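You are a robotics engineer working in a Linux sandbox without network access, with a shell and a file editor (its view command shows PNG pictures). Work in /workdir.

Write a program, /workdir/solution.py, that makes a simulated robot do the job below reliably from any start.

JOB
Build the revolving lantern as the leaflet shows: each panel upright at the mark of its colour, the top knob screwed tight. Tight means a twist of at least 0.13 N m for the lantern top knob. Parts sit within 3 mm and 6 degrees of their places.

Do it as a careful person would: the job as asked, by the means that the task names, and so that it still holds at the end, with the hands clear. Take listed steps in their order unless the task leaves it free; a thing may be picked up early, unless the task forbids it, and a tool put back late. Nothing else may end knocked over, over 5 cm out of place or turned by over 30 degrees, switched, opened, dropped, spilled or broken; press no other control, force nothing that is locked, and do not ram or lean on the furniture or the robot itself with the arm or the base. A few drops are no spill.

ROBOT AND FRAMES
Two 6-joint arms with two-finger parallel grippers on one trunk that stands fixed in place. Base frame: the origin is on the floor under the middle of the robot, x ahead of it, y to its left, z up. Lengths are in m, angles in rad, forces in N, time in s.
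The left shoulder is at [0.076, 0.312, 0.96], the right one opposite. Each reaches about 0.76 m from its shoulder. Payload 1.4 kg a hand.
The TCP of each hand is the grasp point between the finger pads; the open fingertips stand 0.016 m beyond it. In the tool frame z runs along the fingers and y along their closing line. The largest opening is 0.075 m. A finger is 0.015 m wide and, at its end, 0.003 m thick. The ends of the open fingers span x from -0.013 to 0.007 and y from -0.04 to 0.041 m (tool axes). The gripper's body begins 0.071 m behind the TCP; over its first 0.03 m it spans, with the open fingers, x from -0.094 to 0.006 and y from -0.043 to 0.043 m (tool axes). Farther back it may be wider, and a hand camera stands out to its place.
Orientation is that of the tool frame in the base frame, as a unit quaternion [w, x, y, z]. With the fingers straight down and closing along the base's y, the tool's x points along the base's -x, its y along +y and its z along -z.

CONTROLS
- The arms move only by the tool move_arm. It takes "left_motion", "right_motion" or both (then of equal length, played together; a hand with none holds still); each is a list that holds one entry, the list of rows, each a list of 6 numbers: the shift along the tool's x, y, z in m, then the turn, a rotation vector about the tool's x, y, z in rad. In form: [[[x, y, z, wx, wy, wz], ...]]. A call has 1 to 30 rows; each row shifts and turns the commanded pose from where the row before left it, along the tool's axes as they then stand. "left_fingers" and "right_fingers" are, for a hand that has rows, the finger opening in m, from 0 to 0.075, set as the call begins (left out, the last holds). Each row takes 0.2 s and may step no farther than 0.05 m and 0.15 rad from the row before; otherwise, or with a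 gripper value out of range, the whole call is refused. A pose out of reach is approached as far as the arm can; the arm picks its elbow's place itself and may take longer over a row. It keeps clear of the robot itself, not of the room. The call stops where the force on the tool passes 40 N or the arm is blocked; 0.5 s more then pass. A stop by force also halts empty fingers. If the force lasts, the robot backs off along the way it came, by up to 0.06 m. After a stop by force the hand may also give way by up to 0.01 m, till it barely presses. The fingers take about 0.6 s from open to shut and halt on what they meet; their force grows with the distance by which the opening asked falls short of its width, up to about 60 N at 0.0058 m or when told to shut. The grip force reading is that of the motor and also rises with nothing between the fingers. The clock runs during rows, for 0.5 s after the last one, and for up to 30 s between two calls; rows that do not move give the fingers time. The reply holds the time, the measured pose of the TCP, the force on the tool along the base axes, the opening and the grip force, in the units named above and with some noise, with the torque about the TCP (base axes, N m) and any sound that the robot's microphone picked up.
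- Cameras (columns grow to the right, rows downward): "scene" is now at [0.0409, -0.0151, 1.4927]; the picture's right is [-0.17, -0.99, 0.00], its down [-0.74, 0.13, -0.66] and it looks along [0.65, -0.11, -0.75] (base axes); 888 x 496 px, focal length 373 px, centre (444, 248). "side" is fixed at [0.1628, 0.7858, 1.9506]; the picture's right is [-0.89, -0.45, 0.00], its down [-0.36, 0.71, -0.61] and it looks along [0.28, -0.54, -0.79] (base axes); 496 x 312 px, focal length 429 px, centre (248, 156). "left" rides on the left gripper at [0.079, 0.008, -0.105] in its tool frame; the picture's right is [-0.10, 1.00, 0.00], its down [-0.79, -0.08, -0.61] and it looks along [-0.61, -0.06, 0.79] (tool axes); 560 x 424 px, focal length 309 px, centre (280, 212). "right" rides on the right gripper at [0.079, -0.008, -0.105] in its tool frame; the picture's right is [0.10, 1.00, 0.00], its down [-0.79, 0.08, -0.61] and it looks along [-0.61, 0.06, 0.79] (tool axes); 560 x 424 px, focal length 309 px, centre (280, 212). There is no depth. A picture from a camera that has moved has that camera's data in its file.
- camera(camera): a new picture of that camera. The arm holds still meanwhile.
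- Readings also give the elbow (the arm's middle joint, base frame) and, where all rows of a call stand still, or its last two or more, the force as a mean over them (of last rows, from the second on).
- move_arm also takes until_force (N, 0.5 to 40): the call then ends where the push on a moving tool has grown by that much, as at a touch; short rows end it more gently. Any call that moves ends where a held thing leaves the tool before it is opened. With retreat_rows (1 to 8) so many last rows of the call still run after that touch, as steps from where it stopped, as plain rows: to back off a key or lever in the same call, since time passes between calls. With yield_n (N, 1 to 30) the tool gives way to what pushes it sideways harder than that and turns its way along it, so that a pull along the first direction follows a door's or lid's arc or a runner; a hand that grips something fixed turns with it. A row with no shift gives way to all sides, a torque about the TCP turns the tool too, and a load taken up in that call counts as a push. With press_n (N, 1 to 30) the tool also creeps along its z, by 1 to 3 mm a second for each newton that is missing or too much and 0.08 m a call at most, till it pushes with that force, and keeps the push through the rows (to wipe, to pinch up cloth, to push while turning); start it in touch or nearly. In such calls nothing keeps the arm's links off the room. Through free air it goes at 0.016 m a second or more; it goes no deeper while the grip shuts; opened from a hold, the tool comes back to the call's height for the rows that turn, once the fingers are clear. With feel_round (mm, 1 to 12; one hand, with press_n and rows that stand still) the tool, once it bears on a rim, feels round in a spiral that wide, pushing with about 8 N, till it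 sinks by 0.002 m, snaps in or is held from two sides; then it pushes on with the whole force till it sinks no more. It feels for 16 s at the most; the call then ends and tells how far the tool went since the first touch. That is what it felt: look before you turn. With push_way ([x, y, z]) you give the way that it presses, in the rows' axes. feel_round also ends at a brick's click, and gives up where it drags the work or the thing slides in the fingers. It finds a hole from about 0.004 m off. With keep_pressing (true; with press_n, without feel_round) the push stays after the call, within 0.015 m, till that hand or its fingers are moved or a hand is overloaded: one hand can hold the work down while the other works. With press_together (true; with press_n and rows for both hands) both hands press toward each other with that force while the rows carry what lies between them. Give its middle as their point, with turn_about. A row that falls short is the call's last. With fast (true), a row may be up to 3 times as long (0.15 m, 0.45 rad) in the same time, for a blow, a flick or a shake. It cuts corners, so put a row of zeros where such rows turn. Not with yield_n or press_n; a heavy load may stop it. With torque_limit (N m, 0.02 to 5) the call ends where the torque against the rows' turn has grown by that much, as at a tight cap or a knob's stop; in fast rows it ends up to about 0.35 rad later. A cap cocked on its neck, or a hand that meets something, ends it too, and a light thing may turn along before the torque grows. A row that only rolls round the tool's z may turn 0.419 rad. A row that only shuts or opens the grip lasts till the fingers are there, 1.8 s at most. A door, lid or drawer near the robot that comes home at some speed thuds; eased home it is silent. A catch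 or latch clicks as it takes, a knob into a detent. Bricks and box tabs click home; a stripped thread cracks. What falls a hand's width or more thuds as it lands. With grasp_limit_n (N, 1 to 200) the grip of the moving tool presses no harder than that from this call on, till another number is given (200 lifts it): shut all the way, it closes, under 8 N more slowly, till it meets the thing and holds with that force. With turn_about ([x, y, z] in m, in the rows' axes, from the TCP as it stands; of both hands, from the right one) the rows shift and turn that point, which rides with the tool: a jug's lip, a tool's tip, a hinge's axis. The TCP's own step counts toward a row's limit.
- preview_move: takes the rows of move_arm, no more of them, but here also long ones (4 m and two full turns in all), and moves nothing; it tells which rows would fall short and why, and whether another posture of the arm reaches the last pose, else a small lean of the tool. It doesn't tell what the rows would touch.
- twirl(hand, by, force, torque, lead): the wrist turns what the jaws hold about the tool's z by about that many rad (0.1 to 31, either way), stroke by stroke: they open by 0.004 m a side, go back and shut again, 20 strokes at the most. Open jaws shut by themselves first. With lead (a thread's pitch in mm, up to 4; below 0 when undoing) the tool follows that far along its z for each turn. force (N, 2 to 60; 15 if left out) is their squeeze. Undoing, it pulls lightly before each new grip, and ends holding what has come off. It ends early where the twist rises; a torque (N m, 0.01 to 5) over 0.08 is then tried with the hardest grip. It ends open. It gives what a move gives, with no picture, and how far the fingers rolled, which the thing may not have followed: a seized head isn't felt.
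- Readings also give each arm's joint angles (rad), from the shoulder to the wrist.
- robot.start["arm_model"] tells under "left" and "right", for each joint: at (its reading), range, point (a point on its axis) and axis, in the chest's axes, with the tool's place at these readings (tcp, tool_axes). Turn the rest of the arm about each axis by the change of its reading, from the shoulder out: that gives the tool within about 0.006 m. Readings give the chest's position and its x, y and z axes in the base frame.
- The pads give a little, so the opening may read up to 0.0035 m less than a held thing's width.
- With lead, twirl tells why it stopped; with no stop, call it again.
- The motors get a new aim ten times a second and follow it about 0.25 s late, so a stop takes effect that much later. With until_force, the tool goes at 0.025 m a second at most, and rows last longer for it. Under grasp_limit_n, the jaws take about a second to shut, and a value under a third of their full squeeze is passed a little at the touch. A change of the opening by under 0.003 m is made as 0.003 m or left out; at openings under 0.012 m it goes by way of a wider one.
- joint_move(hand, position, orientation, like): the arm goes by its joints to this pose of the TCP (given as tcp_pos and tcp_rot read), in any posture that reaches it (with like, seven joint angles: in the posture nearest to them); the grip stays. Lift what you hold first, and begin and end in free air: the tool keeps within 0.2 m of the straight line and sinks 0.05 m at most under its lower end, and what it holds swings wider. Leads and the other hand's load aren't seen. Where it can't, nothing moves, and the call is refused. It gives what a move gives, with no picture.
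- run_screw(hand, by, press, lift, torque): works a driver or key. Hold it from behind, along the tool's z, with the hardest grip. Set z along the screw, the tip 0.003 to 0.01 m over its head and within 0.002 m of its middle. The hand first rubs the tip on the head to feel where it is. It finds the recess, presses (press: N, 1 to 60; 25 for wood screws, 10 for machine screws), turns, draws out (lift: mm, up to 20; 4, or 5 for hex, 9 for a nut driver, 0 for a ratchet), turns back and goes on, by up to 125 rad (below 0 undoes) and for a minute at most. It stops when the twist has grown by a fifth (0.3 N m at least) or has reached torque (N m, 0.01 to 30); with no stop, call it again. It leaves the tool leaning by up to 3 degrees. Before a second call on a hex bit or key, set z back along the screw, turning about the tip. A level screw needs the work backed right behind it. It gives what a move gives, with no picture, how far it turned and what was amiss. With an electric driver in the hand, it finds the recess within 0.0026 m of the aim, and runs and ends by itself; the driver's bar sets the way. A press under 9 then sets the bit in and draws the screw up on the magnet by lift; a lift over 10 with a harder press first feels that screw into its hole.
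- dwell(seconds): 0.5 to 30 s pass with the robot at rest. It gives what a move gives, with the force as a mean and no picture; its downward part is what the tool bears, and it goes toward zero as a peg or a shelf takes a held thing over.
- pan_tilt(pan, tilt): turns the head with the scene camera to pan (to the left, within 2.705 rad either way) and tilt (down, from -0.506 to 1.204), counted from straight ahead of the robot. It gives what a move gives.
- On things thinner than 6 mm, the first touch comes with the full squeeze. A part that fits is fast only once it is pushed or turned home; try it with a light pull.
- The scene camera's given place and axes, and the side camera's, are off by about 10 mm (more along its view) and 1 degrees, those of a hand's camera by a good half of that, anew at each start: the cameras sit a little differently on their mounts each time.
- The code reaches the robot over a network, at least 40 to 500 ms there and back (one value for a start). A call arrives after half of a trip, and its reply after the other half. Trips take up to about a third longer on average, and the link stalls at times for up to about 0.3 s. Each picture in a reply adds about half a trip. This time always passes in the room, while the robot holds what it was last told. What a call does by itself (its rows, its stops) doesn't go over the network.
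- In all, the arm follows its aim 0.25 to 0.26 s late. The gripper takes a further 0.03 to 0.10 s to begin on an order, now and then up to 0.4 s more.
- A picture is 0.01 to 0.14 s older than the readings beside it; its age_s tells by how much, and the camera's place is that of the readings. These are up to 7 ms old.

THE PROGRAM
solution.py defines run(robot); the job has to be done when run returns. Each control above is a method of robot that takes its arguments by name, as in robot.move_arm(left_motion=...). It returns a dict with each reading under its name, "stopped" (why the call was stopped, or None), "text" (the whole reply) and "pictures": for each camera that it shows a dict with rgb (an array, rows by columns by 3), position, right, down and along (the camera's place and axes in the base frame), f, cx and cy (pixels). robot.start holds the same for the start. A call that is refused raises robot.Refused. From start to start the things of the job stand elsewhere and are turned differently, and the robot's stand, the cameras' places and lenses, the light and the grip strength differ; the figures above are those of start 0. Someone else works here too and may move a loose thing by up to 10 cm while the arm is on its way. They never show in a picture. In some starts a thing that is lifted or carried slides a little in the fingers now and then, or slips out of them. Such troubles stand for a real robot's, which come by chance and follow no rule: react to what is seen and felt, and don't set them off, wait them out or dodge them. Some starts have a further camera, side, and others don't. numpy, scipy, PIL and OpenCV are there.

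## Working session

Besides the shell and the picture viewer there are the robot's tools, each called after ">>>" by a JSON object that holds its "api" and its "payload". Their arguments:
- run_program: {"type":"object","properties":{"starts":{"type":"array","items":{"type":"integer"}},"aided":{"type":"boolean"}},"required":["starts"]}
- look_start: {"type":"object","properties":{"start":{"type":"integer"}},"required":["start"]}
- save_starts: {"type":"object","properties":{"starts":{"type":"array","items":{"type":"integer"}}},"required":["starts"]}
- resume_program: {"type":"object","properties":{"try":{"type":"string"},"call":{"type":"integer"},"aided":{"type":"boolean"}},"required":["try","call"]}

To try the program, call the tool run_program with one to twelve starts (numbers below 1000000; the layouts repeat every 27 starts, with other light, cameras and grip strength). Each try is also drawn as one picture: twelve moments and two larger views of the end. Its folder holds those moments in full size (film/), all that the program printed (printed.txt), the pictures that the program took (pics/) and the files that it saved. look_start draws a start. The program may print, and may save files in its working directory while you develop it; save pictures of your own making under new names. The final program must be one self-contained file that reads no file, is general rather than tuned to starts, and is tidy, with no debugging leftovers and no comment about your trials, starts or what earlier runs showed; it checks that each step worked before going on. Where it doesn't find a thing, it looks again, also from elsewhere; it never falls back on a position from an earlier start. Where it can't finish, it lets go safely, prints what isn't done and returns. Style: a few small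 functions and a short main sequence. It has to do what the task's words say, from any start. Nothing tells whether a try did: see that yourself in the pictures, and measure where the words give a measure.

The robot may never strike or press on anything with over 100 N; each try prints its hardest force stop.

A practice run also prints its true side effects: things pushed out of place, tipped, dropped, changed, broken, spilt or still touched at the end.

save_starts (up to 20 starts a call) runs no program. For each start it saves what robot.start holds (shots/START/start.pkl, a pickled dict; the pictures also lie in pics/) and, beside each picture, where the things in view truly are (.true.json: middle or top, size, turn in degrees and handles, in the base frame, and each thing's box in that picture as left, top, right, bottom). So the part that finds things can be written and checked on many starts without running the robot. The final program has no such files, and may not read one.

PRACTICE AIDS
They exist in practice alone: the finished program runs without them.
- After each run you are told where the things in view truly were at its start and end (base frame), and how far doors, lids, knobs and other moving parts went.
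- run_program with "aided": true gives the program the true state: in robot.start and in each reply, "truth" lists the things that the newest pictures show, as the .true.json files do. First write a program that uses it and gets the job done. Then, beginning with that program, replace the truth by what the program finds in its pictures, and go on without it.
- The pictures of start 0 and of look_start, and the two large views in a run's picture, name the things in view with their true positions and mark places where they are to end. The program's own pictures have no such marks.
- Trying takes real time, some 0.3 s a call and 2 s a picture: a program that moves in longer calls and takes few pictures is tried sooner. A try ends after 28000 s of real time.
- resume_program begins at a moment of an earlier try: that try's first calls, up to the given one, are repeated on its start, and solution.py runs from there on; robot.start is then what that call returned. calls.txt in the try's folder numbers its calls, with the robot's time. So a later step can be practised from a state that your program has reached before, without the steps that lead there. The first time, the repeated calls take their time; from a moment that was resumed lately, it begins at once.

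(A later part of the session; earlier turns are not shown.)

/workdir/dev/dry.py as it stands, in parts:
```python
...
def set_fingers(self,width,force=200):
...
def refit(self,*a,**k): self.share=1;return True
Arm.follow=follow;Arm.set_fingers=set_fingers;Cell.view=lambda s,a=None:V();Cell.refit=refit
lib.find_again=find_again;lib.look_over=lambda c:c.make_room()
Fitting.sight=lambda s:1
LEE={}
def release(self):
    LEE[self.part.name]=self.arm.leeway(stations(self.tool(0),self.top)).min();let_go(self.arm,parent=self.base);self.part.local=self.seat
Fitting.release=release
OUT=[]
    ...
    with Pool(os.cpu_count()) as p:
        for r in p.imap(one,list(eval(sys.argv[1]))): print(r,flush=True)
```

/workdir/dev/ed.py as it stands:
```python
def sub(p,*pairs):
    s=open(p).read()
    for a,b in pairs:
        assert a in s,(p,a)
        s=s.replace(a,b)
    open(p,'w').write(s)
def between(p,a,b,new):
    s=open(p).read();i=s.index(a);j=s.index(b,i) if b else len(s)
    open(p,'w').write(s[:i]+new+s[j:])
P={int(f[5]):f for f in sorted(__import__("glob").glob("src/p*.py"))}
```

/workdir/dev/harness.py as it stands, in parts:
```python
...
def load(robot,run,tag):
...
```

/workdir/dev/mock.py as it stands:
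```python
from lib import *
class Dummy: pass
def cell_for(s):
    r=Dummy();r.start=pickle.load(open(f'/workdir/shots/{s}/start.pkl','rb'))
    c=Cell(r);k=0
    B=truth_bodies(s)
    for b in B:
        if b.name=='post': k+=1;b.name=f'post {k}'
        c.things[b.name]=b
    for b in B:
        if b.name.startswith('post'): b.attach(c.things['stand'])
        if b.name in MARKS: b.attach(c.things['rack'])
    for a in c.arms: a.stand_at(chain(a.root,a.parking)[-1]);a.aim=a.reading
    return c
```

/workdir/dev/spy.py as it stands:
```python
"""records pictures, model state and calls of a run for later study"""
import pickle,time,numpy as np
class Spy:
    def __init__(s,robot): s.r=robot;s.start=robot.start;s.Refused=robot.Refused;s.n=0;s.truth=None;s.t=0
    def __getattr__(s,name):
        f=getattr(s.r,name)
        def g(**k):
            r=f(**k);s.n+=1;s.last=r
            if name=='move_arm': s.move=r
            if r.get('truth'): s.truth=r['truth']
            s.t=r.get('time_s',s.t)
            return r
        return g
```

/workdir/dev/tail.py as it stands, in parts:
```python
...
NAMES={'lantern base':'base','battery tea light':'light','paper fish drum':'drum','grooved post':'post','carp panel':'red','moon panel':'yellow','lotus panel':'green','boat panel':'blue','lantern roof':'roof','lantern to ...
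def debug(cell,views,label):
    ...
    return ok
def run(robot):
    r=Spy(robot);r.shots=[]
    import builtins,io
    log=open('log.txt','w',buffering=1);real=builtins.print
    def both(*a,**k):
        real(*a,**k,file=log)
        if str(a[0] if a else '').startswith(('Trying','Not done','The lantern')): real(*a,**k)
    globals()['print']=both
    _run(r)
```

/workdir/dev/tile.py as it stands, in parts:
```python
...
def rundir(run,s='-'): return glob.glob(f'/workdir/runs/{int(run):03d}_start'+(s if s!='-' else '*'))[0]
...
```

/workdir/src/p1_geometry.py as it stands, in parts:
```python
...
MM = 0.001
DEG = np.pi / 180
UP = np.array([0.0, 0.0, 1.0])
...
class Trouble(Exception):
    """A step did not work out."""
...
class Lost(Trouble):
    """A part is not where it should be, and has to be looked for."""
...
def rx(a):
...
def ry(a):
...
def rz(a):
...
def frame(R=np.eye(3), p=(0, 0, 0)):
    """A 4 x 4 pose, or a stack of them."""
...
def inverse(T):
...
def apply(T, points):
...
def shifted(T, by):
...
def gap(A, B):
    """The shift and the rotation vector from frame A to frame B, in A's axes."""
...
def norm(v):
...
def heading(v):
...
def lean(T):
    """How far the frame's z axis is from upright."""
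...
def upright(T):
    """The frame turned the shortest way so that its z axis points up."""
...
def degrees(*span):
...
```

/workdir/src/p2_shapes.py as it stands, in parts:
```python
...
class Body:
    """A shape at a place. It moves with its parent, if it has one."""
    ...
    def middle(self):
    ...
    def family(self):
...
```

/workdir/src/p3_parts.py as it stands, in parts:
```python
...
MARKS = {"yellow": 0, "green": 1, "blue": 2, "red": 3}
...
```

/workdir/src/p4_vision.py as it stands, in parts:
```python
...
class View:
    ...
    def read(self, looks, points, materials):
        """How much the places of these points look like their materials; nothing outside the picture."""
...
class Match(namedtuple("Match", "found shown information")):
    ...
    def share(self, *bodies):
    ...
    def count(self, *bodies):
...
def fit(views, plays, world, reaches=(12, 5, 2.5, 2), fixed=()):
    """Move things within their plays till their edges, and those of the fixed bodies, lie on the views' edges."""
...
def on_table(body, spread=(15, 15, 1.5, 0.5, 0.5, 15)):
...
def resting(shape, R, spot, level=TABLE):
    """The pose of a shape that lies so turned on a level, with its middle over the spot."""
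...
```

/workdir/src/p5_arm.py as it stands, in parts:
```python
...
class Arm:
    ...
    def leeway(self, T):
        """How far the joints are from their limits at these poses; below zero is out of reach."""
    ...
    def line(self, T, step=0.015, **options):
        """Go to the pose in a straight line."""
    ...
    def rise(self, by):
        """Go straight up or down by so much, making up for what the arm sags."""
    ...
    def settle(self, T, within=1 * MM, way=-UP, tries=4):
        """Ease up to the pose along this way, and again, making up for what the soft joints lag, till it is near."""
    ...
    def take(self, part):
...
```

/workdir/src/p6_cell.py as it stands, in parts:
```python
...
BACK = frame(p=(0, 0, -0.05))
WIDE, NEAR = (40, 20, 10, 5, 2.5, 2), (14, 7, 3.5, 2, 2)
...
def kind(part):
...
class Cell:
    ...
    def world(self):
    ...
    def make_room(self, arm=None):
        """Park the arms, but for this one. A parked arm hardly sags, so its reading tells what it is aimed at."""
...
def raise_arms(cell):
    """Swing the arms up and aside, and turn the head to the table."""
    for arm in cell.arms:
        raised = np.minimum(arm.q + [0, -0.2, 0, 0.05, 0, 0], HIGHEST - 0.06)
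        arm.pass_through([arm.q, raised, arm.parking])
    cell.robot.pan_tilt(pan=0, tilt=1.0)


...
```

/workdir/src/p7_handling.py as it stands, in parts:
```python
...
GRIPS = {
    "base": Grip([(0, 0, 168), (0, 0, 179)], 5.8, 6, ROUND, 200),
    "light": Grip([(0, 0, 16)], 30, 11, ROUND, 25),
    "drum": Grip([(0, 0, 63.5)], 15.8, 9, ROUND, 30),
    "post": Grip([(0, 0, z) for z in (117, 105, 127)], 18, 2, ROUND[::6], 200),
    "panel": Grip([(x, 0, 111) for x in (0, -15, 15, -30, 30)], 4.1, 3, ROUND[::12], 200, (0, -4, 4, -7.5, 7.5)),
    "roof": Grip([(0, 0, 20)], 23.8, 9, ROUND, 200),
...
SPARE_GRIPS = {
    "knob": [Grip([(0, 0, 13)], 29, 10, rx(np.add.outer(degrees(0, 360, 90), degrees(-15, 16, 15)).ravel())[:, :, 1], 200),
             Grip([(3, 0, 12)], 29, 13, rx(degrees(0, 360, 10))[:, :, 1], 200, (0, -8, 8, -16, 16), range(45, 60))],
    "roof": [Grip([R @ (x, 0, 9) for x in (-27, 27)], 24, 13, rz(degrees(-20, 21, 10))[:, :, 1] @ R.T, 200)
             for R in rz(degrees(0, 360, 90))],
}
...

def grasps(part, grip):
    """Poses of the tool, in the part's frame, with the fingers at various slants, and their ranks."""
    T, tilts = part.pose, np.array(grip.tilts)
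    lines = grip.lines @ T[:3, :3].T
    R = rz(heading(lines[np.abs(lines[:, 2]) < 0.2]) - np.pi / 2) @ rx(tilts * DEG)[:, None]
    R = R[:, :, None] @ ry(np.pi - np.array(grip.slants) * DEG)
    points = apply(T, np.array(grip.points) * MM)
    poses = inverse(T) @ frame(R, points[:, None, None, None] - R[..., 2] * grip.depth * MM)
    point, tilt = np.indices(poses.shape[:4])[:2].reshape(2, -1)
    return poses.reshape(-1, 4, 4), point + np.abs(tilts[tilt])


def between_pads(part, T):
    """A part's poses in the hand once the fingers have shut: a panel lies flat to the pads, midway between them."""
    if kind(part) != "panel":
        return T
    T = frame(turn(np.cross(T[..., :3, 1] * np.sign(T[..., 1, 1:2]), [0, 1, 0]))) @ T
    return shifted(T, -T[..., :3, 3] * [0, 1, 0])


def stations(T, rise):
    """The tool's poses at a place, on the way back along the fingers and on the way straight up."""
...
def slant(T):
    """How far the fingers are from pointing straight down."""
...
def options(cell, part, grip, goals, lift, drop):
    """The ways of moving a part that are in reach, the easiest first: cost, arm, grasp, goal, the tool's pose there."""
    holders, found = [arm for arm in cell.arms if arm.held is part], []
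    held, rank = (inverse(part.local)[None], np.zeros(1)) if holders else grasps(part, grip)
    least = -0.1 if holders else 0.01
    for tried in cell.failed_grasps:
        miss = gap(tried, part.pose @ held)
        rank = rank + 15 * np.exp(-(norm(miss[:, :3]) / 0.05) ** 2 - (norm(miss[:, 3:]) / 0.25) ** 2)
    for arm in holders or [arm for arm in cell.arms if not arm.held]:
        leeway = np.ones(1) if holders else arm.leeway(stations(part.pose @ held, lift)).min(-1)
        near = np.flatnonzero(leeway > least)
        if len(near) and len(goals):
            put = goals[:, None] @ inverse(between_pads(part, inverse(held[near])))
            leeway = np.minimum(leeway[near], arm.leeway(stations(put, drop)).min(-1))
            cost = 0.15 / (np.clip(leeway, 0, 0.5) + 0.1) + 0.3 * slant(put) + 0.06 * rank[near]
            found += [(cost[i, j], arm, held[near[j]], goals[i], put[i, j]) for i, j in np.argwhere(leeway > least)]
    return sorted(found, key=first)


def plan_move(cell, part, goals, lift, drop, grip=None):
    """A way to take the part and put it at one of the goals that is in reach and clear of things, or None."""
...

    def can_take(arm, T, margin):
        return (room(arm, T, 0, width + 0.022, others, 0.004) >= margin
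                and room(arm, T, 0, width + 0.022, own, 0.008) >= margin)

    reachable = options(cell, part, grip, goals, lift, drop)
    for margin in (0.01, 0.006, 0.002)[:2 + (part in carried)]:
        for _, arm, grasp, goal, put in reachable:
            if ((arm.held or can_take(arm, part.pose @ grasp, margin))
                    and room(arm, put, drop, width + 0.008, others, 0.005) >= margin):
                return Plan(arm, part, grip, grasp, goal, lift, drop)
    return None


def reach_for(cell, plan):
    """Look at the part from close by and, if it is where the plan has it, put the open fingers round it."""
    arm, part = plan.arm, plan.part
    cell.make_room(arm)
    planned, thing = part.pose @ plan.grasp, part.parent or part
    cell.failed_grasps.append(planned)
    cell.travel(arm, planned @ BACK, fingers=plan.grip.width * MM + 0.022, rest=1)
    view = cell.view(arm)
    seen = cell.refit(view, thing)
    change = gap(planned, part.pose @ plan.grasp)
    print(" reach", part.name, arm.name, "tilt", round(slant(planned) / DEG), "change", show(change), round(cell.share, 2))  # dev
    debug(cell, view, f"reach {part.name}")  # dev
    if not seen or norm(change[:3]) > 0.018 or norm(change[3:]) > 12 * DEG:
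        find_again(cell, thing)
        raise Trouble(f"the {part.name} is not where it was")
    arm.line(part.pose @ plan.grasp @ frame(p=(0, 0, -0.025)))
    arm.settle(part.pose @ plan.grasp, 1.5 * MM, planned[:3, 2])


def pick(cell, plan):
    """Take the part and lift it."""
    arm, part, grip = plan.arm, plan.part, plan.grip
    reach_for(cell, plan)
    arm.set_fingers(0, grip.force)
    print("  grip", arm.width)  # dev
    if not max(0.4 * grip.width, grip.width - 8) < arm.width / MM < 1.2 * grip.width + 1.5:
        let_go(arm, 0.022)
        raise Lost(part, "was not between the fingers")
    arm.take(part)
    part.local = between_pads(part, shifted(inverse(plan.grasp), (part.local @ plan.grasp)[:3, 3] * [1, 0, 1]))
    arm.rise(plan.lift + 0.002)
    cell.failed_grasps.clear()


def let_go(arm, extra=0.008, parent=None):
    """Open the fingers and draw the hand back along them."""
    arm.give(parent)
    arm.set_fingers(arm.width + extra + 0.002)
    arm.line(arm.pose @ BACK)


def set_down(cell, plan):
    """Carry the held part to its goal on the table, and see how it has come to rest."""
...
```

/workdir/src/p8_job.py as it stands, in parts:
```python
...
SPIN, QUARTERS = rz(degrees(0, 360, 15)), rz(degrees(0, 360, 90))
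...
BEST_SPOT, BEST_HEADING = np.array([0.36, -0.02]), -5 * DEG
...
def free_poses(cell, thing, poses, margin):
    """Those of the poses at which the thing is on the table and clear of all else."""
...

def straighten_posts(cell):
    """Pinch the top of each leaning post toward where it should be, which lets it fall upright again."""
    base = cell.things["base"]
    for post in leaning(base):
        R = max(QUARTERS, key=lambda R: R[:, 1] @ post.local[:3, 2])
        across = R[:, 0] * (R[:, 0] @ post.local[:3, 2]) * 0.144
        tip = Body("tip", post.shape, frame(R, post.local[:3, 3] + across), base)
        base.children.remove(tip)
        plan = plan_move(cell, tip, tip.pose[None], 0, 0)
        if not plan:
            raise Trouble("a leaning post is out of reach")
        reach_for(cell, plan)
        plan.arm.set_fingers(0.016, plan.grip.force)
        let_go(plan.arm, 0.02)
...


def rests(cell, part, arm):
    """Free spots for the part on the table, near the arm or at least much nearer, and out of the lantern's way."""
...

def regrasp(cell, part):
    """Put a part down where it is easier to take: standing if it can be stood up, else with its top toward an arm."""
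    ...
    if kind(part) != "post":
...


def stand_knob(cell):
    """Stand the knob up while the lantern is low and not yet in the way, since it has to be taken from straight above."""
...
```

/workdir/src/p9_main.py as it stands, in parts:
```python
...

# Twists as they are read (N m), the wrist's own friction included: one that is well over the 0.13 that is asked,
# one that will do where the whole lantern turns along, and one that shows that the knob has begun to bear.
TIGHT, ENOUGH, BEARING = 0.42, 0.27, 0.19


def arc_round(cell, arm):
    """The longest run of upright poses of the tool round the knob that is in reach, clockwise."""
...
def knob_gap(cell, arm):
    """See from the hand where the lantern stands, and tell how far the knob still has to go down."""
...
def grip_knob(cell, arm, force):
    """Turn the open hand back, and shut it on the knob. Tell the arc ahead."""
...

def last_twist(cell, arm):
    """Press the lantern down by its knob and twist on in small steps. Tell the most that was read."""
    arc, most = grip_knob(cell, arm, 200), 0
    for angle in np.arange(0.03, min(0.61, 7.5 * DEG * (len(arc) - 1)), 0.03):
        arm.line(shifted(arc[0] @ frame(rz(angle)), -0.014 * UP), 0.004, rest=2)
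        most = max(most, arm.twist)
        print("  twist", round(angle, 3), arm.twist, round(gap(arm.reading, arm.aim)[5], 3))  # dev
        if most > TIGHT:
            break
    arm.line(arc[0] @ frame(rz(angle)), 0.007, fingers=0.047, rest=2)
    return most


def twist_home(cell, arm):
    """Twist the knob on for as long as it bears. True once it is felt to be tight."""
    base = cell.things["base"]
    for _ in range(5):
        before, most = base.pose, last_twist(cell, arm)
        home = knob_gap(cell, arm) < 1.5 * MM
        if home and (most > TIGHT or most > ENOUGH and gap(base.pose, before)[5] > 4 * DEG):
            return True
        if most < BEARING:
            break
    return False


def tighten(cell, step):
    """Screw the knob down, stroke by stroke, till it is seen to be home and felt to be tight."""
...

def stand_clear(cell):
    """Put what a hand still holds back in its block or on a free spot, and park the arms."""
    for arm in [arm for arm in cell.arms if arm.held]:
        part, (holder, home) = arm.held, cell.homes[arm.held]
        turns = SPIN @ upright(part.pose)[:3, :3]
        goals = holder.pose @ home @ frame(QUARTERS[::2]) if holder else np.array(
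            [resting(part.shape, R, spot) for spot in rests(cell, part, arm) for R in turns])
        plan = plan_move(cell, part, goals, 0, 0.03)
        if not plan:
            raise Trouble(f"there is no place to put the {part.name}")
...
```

```bash
cd /workdir/dev; cat > _a.py <<'E'
from tile import *
for run,s in [(34,'76'),(34,'63'),(34,'73'),(30,'32'),(30,'37'),(32,'45')]:
    d=rundir(run,s);print(run,s)
    for l in open(d+'/views.txt'):
        w=l.split()
        if w[1]=='reach' and (w[2] in MARKS or w[2]=='post'):
            nm=w[2] if w[2] in MARKS else 'post '+w[3];blk='rack' if w[2] in MARKS else 'stand'
            k=pickle.load(open(f'{d}/v/{int(w[0]):03d}.pkl','rb'));B={n:T for n,T,p in k['bodies']};t={NAMES.get(x['name']):x for x in k['truth'] or []}
            k2=pickle.load(open(f'{d}/v/{int(w[0])+1:03d}.pkl','rb'));B2={n:T for n,T,p in k2['bodies']};t2={NAMES.get(x['name']):x for x in k2['truth'] or []}
            R=B[blk][:3,:3];P=np.array([0,0,0.111])
            f=lambda v:(v@R*1e3).round(1)
            out=['est grip moved',f(apply(B2[nm],P)-apply(B[nm],P)),'est foot moved',f(B2[nm][:3,3]-B[nm][:3,3])]
            if nm in t and nm in t2: out+=['true mid moved',f(np.subtract(t2[nm]['centre'],t[nm]['centre']))]
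            if blk in t and blk in t2: out+=['block moved',f(np.subtract(t2[blk]['centre'],t[blk]['centre']))]
            print('  ',nm,*out)
E
python3 _a.py;  grep -v "TRUE base" ../runs/034_start63/log.txt | tail -52 | tr '\n' ';' | sed 's/  twist//g'
```

```text
34 76
   post 1 est grip moved [ 1.8  2.4 20.2] est foot moved [ 2.7  4.1 20.3] block moved [0. 0. 0.]
   post 2 est grip moved [ 0.   0.8 21.1] est foot moved [ 0.7  2.3 21.1] block moved [0. 0. 0.]
   post 3 est grip moved [ 0.1  0.7 20.8] est foot moved [ 0.5  2.3 20.8] block moved [0. 0. 0.]
   post 4 est grip moved [-0.6  1.1 20.8] est foot moved [-0.1  2.9 20.8] block moved [0. 0. 0.]
   green est grip moved [-2.   0.3 31.9] est foot moved [-3.  -9.  32.6] true mid moved [-0.4 -1.8 33. ] block moved [-1.   0.1 -0. ]
   yellow est grip moved [ 0.1  8.3 27.7] est foot moved [-0.1 11.9 27.5] true mid moved [ 0.1 11.7 28.1] block moved [ 0.6 15.9 12.2]
34 63
   post 1 est grip moved [ 2.5  2.2 20.6] est foot moved [ 3.5  4.7 20.6] block moved [0. 0. 0.]
   post 2 est grip moved [ 0.4  0.1 20.8] est foot moved [ 0.5  0.1 20.8] block moved [0. 0. 0.]
   post 3 est grip moved [-0.8  1.  20.7] est foot moved [-0.6  2.2 20.7] block moved [0. 0. 0.]
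   post 4 est grip moved [ 0.8  0.6 20.6] est foot moved [ 1.   2.4 20.7] block moved [0. 0. 0.]
   green est grip moved [ 0.4 -1.6 26.3] est foot moved [ 1.2  4.  26.2] true mid moved [ 0.5  0.8 27. ] block moved [0. 0. 0.]
   yellow est grip moved [ 1.   2.8 26.9] est foot moved [ 1.8  1.8 26.8] true mid moved [ 0.4  0.9 27. ] block moved [0. 0. 0.]
   blue est grip moved [-0.1  4.9 27.2] est foot moved [ 0.4 -1.5 26.9] true mid moved [ 0.  -0.1 27. ] block moved [0. 0. 0.]
   red est grip moved [ 0.   6.7 26.3] est foot moved [ 0.9  1.9 26. ] true mid moved [-0.5  2.2 26. ] block moved [0. 0. 0.]
34 73
   post 1 est grip moved [ 0.3 -0.4 21.7] est foot moved [ 1.1  0.4 21.7] block moved [0. 0. 0.]
   post 2 est grip moved [-0.4  0.7 21.3] est foot moved [-0.2  1.4 21.3] block moved [0. 0. 0.]
   post 3 est grip moved [ 0.5  1.  20.7] est foot moved [ 0.4  2.4 20.7] block moved [0. 0. 0.]
   post 4 est grip moved [ 0.9 -0.1 22. ] est foot moved [ 0.3  0.8 22. ] block moved [0. 0. 0.]
   green est grip moved [ 1.3 -1.5 28.3] est foot moved [ 1.7  1.  28.2] true mid moved [ 1.9  0.3 29. ] block moved [0. 0. 0.]
   yellow est grip moved [ 0.   2.5 27.6] est foot moved [-0.1  0.2 27.6] true mid moved [ 0.9  2.2 28. ] block moved [0. 0. 0.]
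   blue est grip moved [-1.3  3.2 27.5] est foot moved [-1.2  1.1 27.5] true mid moved [-0.   2.2 28. ] block moved [0. 0. 0.]
   red est grip moved [ 0.1  3.7 25.9] est foot moved [-0.4  2.1 25.8] true mid moved [-0.   3.2 26. ] block moved [0. 0. 0.]
30 32
   post 1 est grip moved [ 1.9  1.7 20.7] est foot moved [ 2.9  3.4 20.7] block moved [0. 0. 0.]
   post 2 est grip moved [ 1.5  1.  20.1] est foot moved [ 1.7  2.  20.1] block moved [0. 0. 0.]
   post 3 est grip moved [ 0.8 -0.1 21.9] est foot moved [ 0.6  0.4 21.9] block moved [0. 0. 0.]
   post 4 est grip moved [-1.2  0.  21.2] est foot moved [-1.3  0.9 21.2] block moved [0. 0. 0.]
   green est grip moved [ 0.8 -2.2 26.4] est foot moved [ 1.7  7.3 26.4] true mid moved [ 2.1  3.  28. ] block moved [ 0.2  5.4 -0. ]
   yellow est grip moved [-0.2  0.3 27.5] est foot moved [ 0.1 -0.3 27.5] true mid moved [-0.3 -2.2 28. ] block moved [0. 0. 0.]
   blue est grip moved [ 0.3 -0.3 26. ] est foot moved [ 0.3  2.5 26. ] true mid moved [ 0.6  1.2 25. ] block moved [0. 0. 0.]
   red est grip moved [ 0.  -0.6 32.7] est foot moved [-0.2  0.2 32.6] true mid moved [ 1.2 -0.8 33. ] block moved [0. 0. 0.]
30 37
   post 1 est grip moved [-0.2  0.2 21.1] est foot moved [-0.3  0.6 21.1] block moved [0. 0. 0.]
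   post 2 est grip moved [ 0.6  0.7 20.7] est foot moved [ 0.4  2.5 20.7] block moved [0. 0. 0.]
   post 3 est grip moved [-0.1 -0.1 22.6] est foot moved [-0.5  0.3 22.6] block moved [0. 0. 0.]
   post 4 est grip moved [-0.9  1.1 20.3] est foot moved [-2.   2.5 20.3] block moved [0. 0. 0.]
   green est grip moved [ 0.  -1.2 28.8] est foot moved [ 0.3  0.6 28.8] true mid moved [-0.3 -0.  30. ] block moved [0. 0. 0.]
   yellow est grip moved [ 0.3  2.3 27.2] est foot moved [ 0.4  0.5 27.1] true mid moved [ 1.2  1.7 28. ] block moved [0. 0. 0.]
   blue est grip moved [ 0.3  2.6 27. ] est foot moved [ 0.4  1.  26.9] true mid moved [-0.9  1.9 27. ] block moved [0. 0. 0.]
   red est grip moved [ 0.4  5.2 29.7] est foot moved [ 0.7 -4.2 29.8] true mid moved [ 0.3  1.3 31. ] block moved [ 0.3 -0.9  0. ]
32 45
   post 1 est grip moved [-0.4 -0.1 20.8] est foot moved [ 0.2  0.8 20.9] block moved [0. 0. 0.]
   post 2 est grip moved [ 0.1  0.4 20.7] est foot moved [ 0.6  2.1 20.7] block moved [0. 0. 0.]
   post 3 est grip moved [ 0.6  0.6 21.2] est foot moved [ 1.5  1.2 21.3] block moved [0. 0. 0.]
   post 4 est grip moved [-0.5  0.4 21. ] est foot moved [ 0.3  1.  21. ] block moved [0. 0. 0.]
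   green est grip moved [ 1.6 -2.7 25.9] est foot moved [ 2.7  5.  25.9] true mid moved [ 1.5  0.7 26. ] block moved [ 0.5  0.8 -0. ]
   yellow est grip moved [-0.2  4.1 26.7] est foot moved [ 0.3  1.2 26.6] true mid moved [-0.2  1.7 27. ] block moved [0. 0. 0.]
 0.36 0.28 0.048; 0.39 0.28 0.05; 0.42 0.21 0.051; 0.45 0.3 0.049; 0.48 0.26 0.051; 0.51 0.26 0.055; 0.54 0.31 0.05; 0.57 0.27 0.048; 0.6 0.35 0.059;  knob 0.88 168.4 [ 0.3861 -0.1049] 83.9;  TRUE knob [0. 0.] -37.0 0 [168. 201.];  knob 0.81 168.9 [ 0.3864 -0.1051] 83.9;  TRUE knob [0. 0.] -37.0 0 [168. 201.]; 0.03 0.09 0.03; 0.06 0.31 0.053; 0.09 0.34 0.055; 0.12 0.32 0.055; 0.15 0.27 0.043; 0.18 0.2 0.042; 0.21 0.18 0.037; 0.24 0.13 0.036; 0.27 0.16 0.039; 0.3 0.19 0.036; 0.33 0.2 0.038; 0.36 0.26 0.04; 0.39 0.33 0.049; 0.42 0.31 0.051; 0.45 0.25 0.048; 0.48 0.3 0.045; 0.51 0.28 0.047; 0.54 0.3 0.051; 0.57 0.27 0.051; 0.6 0.33 0.057;  knob 0.88 169.2 [ 0.3861 -0.1052] 83.8;  TRUE knob [0. 0.] -38.0 0 [168. 201.];  knob 0.79 168.7 [ 0.3855 -0.1044] 84.0;  TRUE knob [0. 0.] -38.0 0 [168. 201.];['stopped in row 2 (right hand): the torque grew by the amount asked; the commanded pose is now the measured one'];  stroke 31 -0.12 [  0.3  -0.1 188.1];  knob 0.82 168.2 [ 0.3858 -0.1044] 84.1;  TRUE knob [0. 0.] -38.0 0 [168. 201.];  knob 0.83 168.6 [ 0.3847 -0.1046] 84.0;  TRUE knob [0. 0.] -38.0 0 [168. 201.]; 0.03 0.2 0.04; 0.06 0.41 0.063; 0.09 0.45 0.066;  knob 0.87 168.6 [ 0.3853 -0.1055] 83.8;  TRUE knob [0. 0.] -38.0 0 [168. 201.];  TRUE knob [0. 0.] -38.0 0 [168. 201.];== tighten knob ok: call 1076, view 233, 2038 s, cpu 257;== stand_clear  ok: call 1077, view 233, 2045 s, cpu 257;The lantern is built and its knob is tight.;
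```

```bash
cd /workdir; cp -r src old/src_h; cat > /tmp/e.py <<'E'
import sys;sys.path.insert(0,'dev')
from ed import *
between(P[7],'def grasps(part, grip):','def between_pads','''def righted(part):
    """The pose that a part is taken in: if it leans in a slot or hole, where it would wedge, it is set upright."""
    R = (upright(part.pose) if part.parent else part.pose)[:3, :3]
    return frame(R, part.middle - R @ part.shape.middle)


def grasps(part, grip):
    """Poses of the tool, in the part's frame, with the fingers at various slants, and their ranks.

    A part is only ever tilted toward the middle of its block; tilted outward, it would lift the block with it.
    """
    T, tilts = righted(part), np.array(grip.tilts)
    lines = grip.lines @ T[:3, :3].T
    R = rz(heading(lines[np.abs(lines[:, 2]) < 0.2]) - np.pi / 2) @ rx(tilts * DEG)[:, None]
    R = R[:, :, None] @ ry(np.pi - np.array(grip.slants) * DEG)
    points = apply(T, np.array(grip.points) * MM)
    poses = frame(R, points[:, None, None, None] - R[..., 2] * grip.depth * MM)
    point, tilt = np.indices(poses.shape[:4])[:2]
    keep = poses[..., 2, 1] * (poses[..., :2, 1] @ ((part.parent or part).middle - part.middle)[:2]) < 1e-6
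    return inverse(T) @ poses[keep], (point + np.abs(tilts[tilt]))[keep]


''')
sub(P[7],('miss = gap(tried, part.pose @ held)','miss = gap(tried, righted(part) @ held)'),
('arm.leeway(stations(part.pose @ held, lift))','arm.leeway(stations(righted(part) @ held, lift))'),
('can_take(arm, part.pose @ grasp, margin)','can_take(arm, righted(part) @ grasp, margin)'),
('planned, thing = part.pose @ plan.grasp, part.parent or part','planned, thing = righted(part) @ plan.grasp, part.parent or part'),
('''    seen = cell.refit(view, thing)
    change = gap(planned, part.pose @ plan.grasp)
''','''    seen, found = cell.refit(view, thing), righted(part) @ plan.grasp
    change = gap(planned, found)
'''),
('''    arm.line(part.pose @ plan.grasp @ frame(p=(0, 0, -0.025)))
    arm.settle(part.pose @ plan.grasp, 1.5 * MM, planned[:3, 2])
''','''    arm.line(found @ frame(p=BACK[:3, 3] / 2))
    arm.settle(found, 1.5 * MM, found[:3, 2])
'''),
('(0, -4, 4, -7.5, 7.5)','(0, -3.5, 3.5, -7, 7)'))
between(P[7],'def pick(cell, plan):','def let_go','''def came_along(cell, arm, block):
    """Whether a block is seen to have come up with the part that was to be drawn out of it."""
    view, before, level, tries = cell.view(arm), block.pose, block.middle[2], []
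    for height, spread in (0, (6, 6, 0.3, 0.1, 0.1, 3)), (0.012, (8, 8, 5, 5, 5, 3)), (0.024, (8, 8, 5, 5, 5, 3)):
        block.pose = shifted(before, height * UP)
        match = fit([view], [on_table(block, spread)], cell.world(), WIDE[1:])
        tries.append((match.share(*block.family()), block.middle[2] - level))
    block.pose = before
    print("  along", np.round(tries, 3).tolist(), round(match.count(*block.family())))  # dev
    debug(cell, view, "along")  # dev
    return any(share > max(tries[0][0] + 0.15, 0.5) and risen > 6 * MM for share, risen in tries[1:])


def pick(cell, plan):
    """Take the part and lift it."""
    arm, part, grip, block = plan.arm, plan.part, plan.grip, plan.part.parent
    reach_for(cell, plan)
    arm.set_fingers(0, grip.force)
    print("  grip", arm.width)  # dev
    if not max(0.4 * grip.width, grip.width - 8) < arm.width / MM < 1.2 * grip.width + 1.5:
        let_go(arm, 0.022)
        raise Lost(part, "was not between the fingers")
    part.pose, start = righted(part), arm.pose
    arm.take(part)
    part.local = between_pads(part, shifted(inverse(plan.grasp), (part.local @ plan.grasp)[:3, 3] * [1, 0, 1]))
    arm.rise(plan.lift + 0.002)
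    if block and block.name != "base" and came_along(cell, arm, block):
        arm.line(shifted(start, -0.003 * UP), 0.005)
        let_go(arm, 0.022, block)
        raise Lost(part, "is wedged in its block")
    cell.failed_grasps.clear()


''')
between(P[8],'def regrasp(cell, part):','def stand_knob','''def lying(part, arm, spots, most):
    """Poses of the part lying on the spots, with its top toward the arm or up to so many degrees off that."""
    return [resting(part.shape, rz(heading(spot - arm.root[:2]) + a) @ ry(-np.pi / 2), spot)
            for spot in spots for a in degrees(-most, most + 1, 15)]


def roomy(cell, part, arm, spots):
    """Those of the spots where the part, once it lay there, could be taken at the slant that standing it up needs."""
    grip = GRIPS[kind(part)]._replace(slants=(40,))
    return [spot for spot, T in zip(spots, lying(part, arm, spots, 0))
            if plan_move(cell, Body(part.name, part.shape, T), T[None], 0.02, 0.02, grip)]


def better_poses(cell, part):
    """Sets of poses on the table for a part, the most wanted first, each with a grip that may get it there."""
    grips, base = [None, *SPARE_GRIPS.get(part.name, [])], cell.things["base"].middle[:2]
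    centre = base if norm(base - BEST_SPOT) < 0.12 else BEST_SPOT
    areas = [(arm, rests(cell, part, arm)) for arm in sorted(cell.arms, key=lambda arm: norm(arm.root[:2] - centre))]
    standing = {"post": [], "knob": grips[:1]}.get(kind(part), grips)
    for grip, tilt, (arm, spots) in itertools.product(standing, (0, -20 * DEG), areas):
        turns = SPIN[::2] @ ry(tilt)
        yield [resting(part.shape, rz(heading(spot - arm.root[:2])) @ R, spot) for spot in spots for R in turns], grip
    if kind(part) in ("knob", "post"):
        best = [(arm, roomy(cell, part, arm, spots)) for arm, spots in areas]
        for choice, most, grip in itertools.product((best, areas), (15, 45, 165), grips):
            yield from ((lying(part, arm, spots, most), grip) for arm, spots in choice)


def regrasp(cell, part):
    """Put a part down where it is easier to take: standing if it can be stood up, else with its top toward an arm."""
    for poses, grip in better_poses(cell, part):
        goals = [T for T in free_poses(cell, part, poses, 0.012) if norm(gap(part.pose, T) * [10, 10, 10, 1, 1, 0]) > 0.5]
        plan = plan_move(cell, part, np.array(goals), 0.02, 0.025, grip)
        if plan:
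            print("regrasp", part.name, plan.arm.name, round(slant(part.pose @ plan.grasp) / DEG), round(slant(plan.goal @ plan.grasp) / DEG), "lean", round(lean(plan.goal) / DEG), plan.goal[:2, 3].round(2), bool(grip))  # dev
            if not plan.arm.held:
                pick(cell, plan)
            set_down(cell, plan)
            return True
    return False


def put_away(cell, part):
    """Put a held part back in its block, or else down on a free spot."""
    block, home = cell.homes[part]
    plan = block and plan_move(cell, part, block.pose @ home @ frame(QUARTERS[::2]), 0, 0.03)
    if plan:
        set_down(cell, plan)
    elif not regrasp(cell, part):
        raise Trouble(f"there is no place to put the {part.name}")


''')
sub(P[8],('''    straighten_posts(cell)
    if not any''','''    for arm in cell.arms:
        if arm.held and arm.held.name != step.name:
            put_away(cell, arm.held)
    straighten_posts(cell)
    if not any'''))
between(P[9],'def stand_clear','def run(','''def stand_clear(cell):
    """Put away what a hand still holds, and park the arms."""
    for arm in cell.arms:
        if arm.held:
            put_away(cell, arm.held)
    cell.make_room()


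''')
between(P[9],'# Twists as they are read','def arc_round','''# Twists as they are read (N m), the wrist's own friction included: one that is well over the 0.13 that is asked,
# one that will do where the fingers slip or the lantern turns along, and one that shows that the knob has begun to bear.
TIGHT, ENOUGH, BEARING = 0.38, 0.27, 0.19


''')
between(P[9],'def last_twist','def tighten','''def last_twist(cell, arm):
    """Press the lantern down by its knob and twist on in small steps. Tell the mean of the highest readings."""
    arc, twists = grip_knob(cell, arm, 200), []
    for angle in np.arange(0.03, min(0.61, 7.5 * DEG * (len(arc) - 1)), 0.03):
        arm.line(shifted(arc[0] @ frame(rz(angle)), -0.014 * UP), 0.004, rest=2)
        twists = sorted([*twists, arm.twist])[-4:]
        print("  twist", round(angle, 3), arm.twist, round(gap(arm.reading, arm.aim)[5], 3))  # dev
        if sum(twists) / 4 > TIGHT:
            break
    arm.line(arc[0] @ frame(rz(angle)), 0.007, fingers=0.047, rest=2)
    return sum(twists) / 4


def twist_home(cell, arm):
    """Twist the knob on for as long as it bears. True once it is seen to be home and felt to be tight."""
    last = 0
    for _ in range(5):
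        before, last = last, last_twist(cell, arm)
        if knob_gap(cell, arm) < 1.8 * MM and (last > TIGHT or min(before, last) > ENOUGH):
            return True
        if last < BEARING:
            break
    return False


''')
E
python3 /tmp/e.py; python3 dev/build.py dev; cd dev; sed -i 's/^lib.find_again=find_again;/lib.came_along=lambda *a:False;lib.find_again=find_again;/' dry.py; python3 - <<'E'
s=open('dry.py').read()
s=s.replace("def release(self):\n","_pick=lib.pick\ndef pick(c,plan):\n    t=(righted(plan.part)@plan.grasp)[2,1]/DEG\n    if kind(plan.part)=='panel' and abs(t)>1: OUT.append(f'tilt {plan.part.name} {abs(t):.0f}')\n    _pick(c,plan)\nlib.pick=pick\ndef release(self):\n")
s=s.replace("for r in p.imap(one,","for r in p.imap_unordered(one,")
open('dry.py','w').write(s)
E
(OMP_NUM_THREADS=1 python3 dry.py '[9,11,23,22,21,0,12,13,14,15,16,17,20,24,25,26,1,2,3,4,5,6,7,8,10,18,19]' 2 > /tmp/dry.txt 2>&1 &); sleep 420; cat /tmp/dry.txt
```

```text
2083 lines, longest 413
9 edge 0.31: re-knob*; re-knob; re-knob*; re-knob; shift[ 0 12  4]; at [ 0.38 -0.09] -5; at [ 0.38 -0.09] -5; arc 31 |  | 43s
11 edge 0.29: re-knob*; re-knob; shift[  6  19 -50]; at [ 0.37 -0.07] -5; at [ 0.37 -0.07] -5; arc 31 |  | 45s
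22 edge 0.36: re-knob; re-knob; shift[ -3 -11 -10]; at [0.44 0.11] -5; shift[18  2  0]; tilt green 3; tilt red 7; at [ 0.44 -0.07] -5; arc 8 |  | 35s
23 edge 0.25: re-knob*; re-knob; re-knob; shift[  5  15 -27]; at [ 0.34 -0.04] -5; at [ 0.34 -0.04] -5; arc 31 |  | 39s
21 edge 0.37: re-knob*; re-knob; shift[-4 -8  0]; at [ 0.45 -0.12] -5; tilt red 7; at [ 0.45 -0.12] -5; arc 13 |  | 34s
0 edge 0.31: re-knob; shift[ -7  -8 -33]; at [0.38 0.09] -5; tilt green 3; tilt red 7; at [0.38 0.09] -5; arc 31 | light=0.07 | 38s
12 edge 0.26: re-knob*; re-knob; re-knob; shift[ 8  6 -6]; at [ 0.34 -0.04] -5; at [ 0.34 -0.04] -5; arc 31 |  | 29s
13 edge 0.30: re-knob*; re-knob; shift[  6 -12  -4]; at [ 0.38 -0.09] -5; at [ 0.38 -0.09] -5; arc 31 |  | 36s
14 edge 0.22: re-knob; re-knob; shift[-15   1 -16]; at [ 0.33 -0.03] -5; at [ 0.33 -0.03] -5; arc 31 |  | 44s
15 edge 0.31: re-knob*; re-knob; shift[-13 -10 -14]; at [ 0.38 -0.07] -5; tilt red 3; at [ 0.38 -0.07] -5; arc 31 |  | 35s
16 edge 0.37: re-knob*; re-knob; shift[ -6  -7 -21]; at [0.45 0.09] -5; tilt green 3; tilt red 7; at [0.45 0.09] -5; arc 8 | green=0.07 knob=0.04 | 36s
17 edge 0.32: re-knob; re-knob; shift[ 9 -8 16]; at [ 0.39 -0.11] -5; tilt red 7; at [ 0.39 -0.11] -5; arc 31 |  | 33s
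20 edge 0.26: re-knob; re-knob; shift[ 4 11 -8]; re-light; at [ 0.35 -0.05] -5; at [ 0.35 -0.05] -5; arc 31 |  | 28s
24 edge 0.23: re-knob; shift[-16  23 -15]; at [0.32 0.02] -5; at [0.32 0.02] -5; arc 31 |  | 37s
26 edge 0.30: re-knob*; re-knob; shift[-17   6  44]; at [ 0.37 -0.08] -5; tilt red 3; at [ 0.37 -0.08] -5; arc 31 |  | 32s
25 edge 0.32: re-knob*; re-knob; shift[ -2 -14  36]; at [0.39 0.11] -5; shift[21  2  0]; tilt red 3; at [ 0.39 -0.1 ] -5; arc 31 |  | 47s
1 edge 0.26: re-knob*; re-knob; shift[-10   8  29]; at [ 0.35 -0.05] -5; at [ 0.35 -0.05] -5; arc 31 |  | 27s
2 edge 0.30: re-knob*; re-knob; shift[ 2 17 17]; at [ 0.38 -0.07] -5; tilt red 7; at [ 0.38 -0.07] -5; arc 31 |  | 27s
3 edge 0.31: re-knob*; re-knob; shift[ 6 26 24]; at [ 0.38 -0.09] -5; at [ 0.38 -0.09] -5; arc 31 |  | 27s
4 edge 0.22: re-knob; shift[  8 -25 -30]; at [ 0.34 -0.04] -5; at [ 0.34 -0.04] -5; arc 31 |  | 37s
5 edge 0.37: re-knob*; re-knob; shift[ -1   7 -32]; at [0.45 0.07] -5; shift[  2 -24   0]; shift[-1  6  0]; tilt red 7; re-roof*; at [ 0.45 -0.11] -5; arc 10 | knob=0.05 | 45s
6 edge 0.33: re-knob*; re-knob; shift[  6  12 -11]; at [ 0.4  -0.12] -5; at [ 0.4  -0.12] -5; arc 31 |  | 40s
```

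```bash
cd /workdir; cat /tmp/dry.txt | tail -40; ls runs | tail -10; wc -l src/*.py solution.py
```

```text
9 edge 0.31: re-knob*; re-knob; re-knob*; re-knob; shift[ 0 12  4]; at [ 0.38 -0.09] -5; at [ 0.38 -0.09] -5; arc 31 |  | 43s
11 edge 0.29: re-knob*; re-knob; shift[  6  19 -50]; at [ 0.37 -0.07] -5; at [ 0.37 -0.07] -5; arc 31 |  | 45s
22 edge 0.36: re-knob; re-knob; shift[ -3 -11 -10]; at [0.44 0.11] -5; shift[18  2  0]; tilt green 3; tilt red 7; at [ 0.44 -0.07] -5; arc 8 |  | 35s
23 edge 0.25: re-knob*; re-knob; re-knob; shift[  5  15 -27]; at [ 0.34 -0.04] -5; at [ 0.34 -0.04] -5; arc 31 |  | 39s
21 edge 0.37: re-knob*; re-knob; shift[-4 -8  0]; at [ 0.45 -0.12] -5; tilt red 7; at [ 0.45 -0.12] -5; arc 13 |  | 34s
0 edge 0.31: re-knob; shift[ -7  -8 -33]; at [0.38 0.09] -5; tilt green 3; tilt red 7; at [0.38 0.09] -5; arc 31 | light=0.07 | 38s
12 edge 0.26: re-knob*; re-knob; re-knob; shift[ 8  6 -6]; at [ 0.34 -0.04] -5; at [ 0.34 -0.04] -5; arc 31 |  | 29s
13 edge 0.30: re-knob*; re-knob; shift[  6 -12  -4]; at [ 0.38 -0.09] -5; at [ 0.38 -0.09] -5; arc 31 |  | 36s
14 edge 0.22: re-knob; re-knob; shift[-15   1 -16]; at [ 0.33 -0.03] -5; at [ 0.33 -0.03] -5; arc 31 |  | 44s
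15 edge 0.31: re-knob*; re-knob; shift[-13 -10 -14]; at [ 0.38 -0.07] -5; tilt red 3; at [ 0.38 -0.07] -5; arc 31 |  | 35s
16 edge 0.37: re-knob*; re-knob; shift[ -6  -7 -21]; at [0.45 0.09] -5; tilt green 3; tilt red 7; at [0.45 0.09] -5; arc 8 | green=0.07 knob=0.04 | 36s
17 edge 0.32: re-knob; re-knob; shift[ 9 -8 16]; at [ 0.39 -0.11] -5; tilt red 7; at [ 0.39 -0.11] -5; arc 31 |  | 33s
20 edge 0.26: re-knob; re-knob; shift[ 4 11 -8]; re-light; at [ 0.35 -0.05] -5; at [ 0.35 -0.05] -5; arc 31 |  | 28s
24 edge 0.23: re-knob; shift[-16  23 -15]; at [0.32 0.02] -5; at [0.32 0.02] -5; arc 31 |  | 37s
26 edge 0.30: re-knob*; re-knob; shift[-17   6  44]; at [ 0.37 -0.08] -5; tilt red 3; at [ 0.37 -0.08] -5; arc 31 |  | 32s
25 edge 0.32: re-knob*; re-knob; shift[ -2 -14  36]; at [0.39 0.11] -5; shift[21  2  0]; tilt red 3; at [ 0.39 -0.1 ] -5; arc 31 |  | 47s
1 edge 0.26: re-knob*; re-knob; shift[-10   8  29]; at [ 0.35 -0.05] -5; at [ 0.35 -0.05] -5; arc 31 |  | 27s
2 edge 0.30: re-knob*; re-knob; shift[ 2 17 17]; at [ 0.38 -0.07] -5; tilt red 7; at [ 0.38 -0.07] -5; arc 31 |  | 27s
3 edge 0.31: re-knob*; re-knob; shift[ 6 26 24]; at [ 0.38 -0.09] -5; at [ 0.38 -0.09] -5; arc 31 |  | 27s
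4 edge 0.22: re-knob; shift[  8 -25 -30]; at [ 0.34 -0.04] -5; at [ 0.34 -0.04] -5; arc 31 |  | 37s
5 edge 0.37: re-knob*; re-knob; shift[ -1   7 -32]; at [0.45 0.07] -5; shift[  2 -24   0]; shift[-1  6  0]; tilt red 7; re-roof*; at [ 0.45 -0.11] -5; arc 10 | knob=0.05 | 45s
6 edge 0.33: re-knob*; re-knob; shift[  6  12 -11]; at [ 0.4  -0.12] -5; at [ 0.4  -0.12] -5; arc 31 |  | 40s
7 edge 0.28: re-knob; re-knob; shift[-5 12 -1]; at [0.35 0.01] -5; shift[4 0 0]; at [0.35 0.06] -5; arc 31 |  | 27s
8 edge 0.26: re-knob; shift[ -9  14 -13]; at [ 0.34 -0.04] -5; at [ 0.34 -0.04] -5; arc 31 |  | 25s
10 edge 0.25: re-knob*; re-knob; shift[10 -1 17]; at [ 0.48 -0.09] -13; shift[ -1 -15   8]; at [ 0.34 -0.04] -5; arc 31 |  | 46s
18 edge 0.27: re-knob*; re-knob; at [0.57 0.14] 24; shift[  1  24 -29]; at [0.35 0.05] -5; arc 31 |  | 43s
030_start43
032_start45
032_start46
032_start48
032_start49
033_start0
034_start63
034_start73
034_start75
034_start76
   117 src/p1_geometry.py
   149 src/p2_shapes.py
    71 src/p3_parts.py
   292 src/p4_vision.py
   230 src/p5_arm.py
   376 src/p6_cell.py
   384 src/p7_handling.py
   286 src/p8_job.py
   130 src/p9_main.py
  2082 solution.py
  4117 total
```

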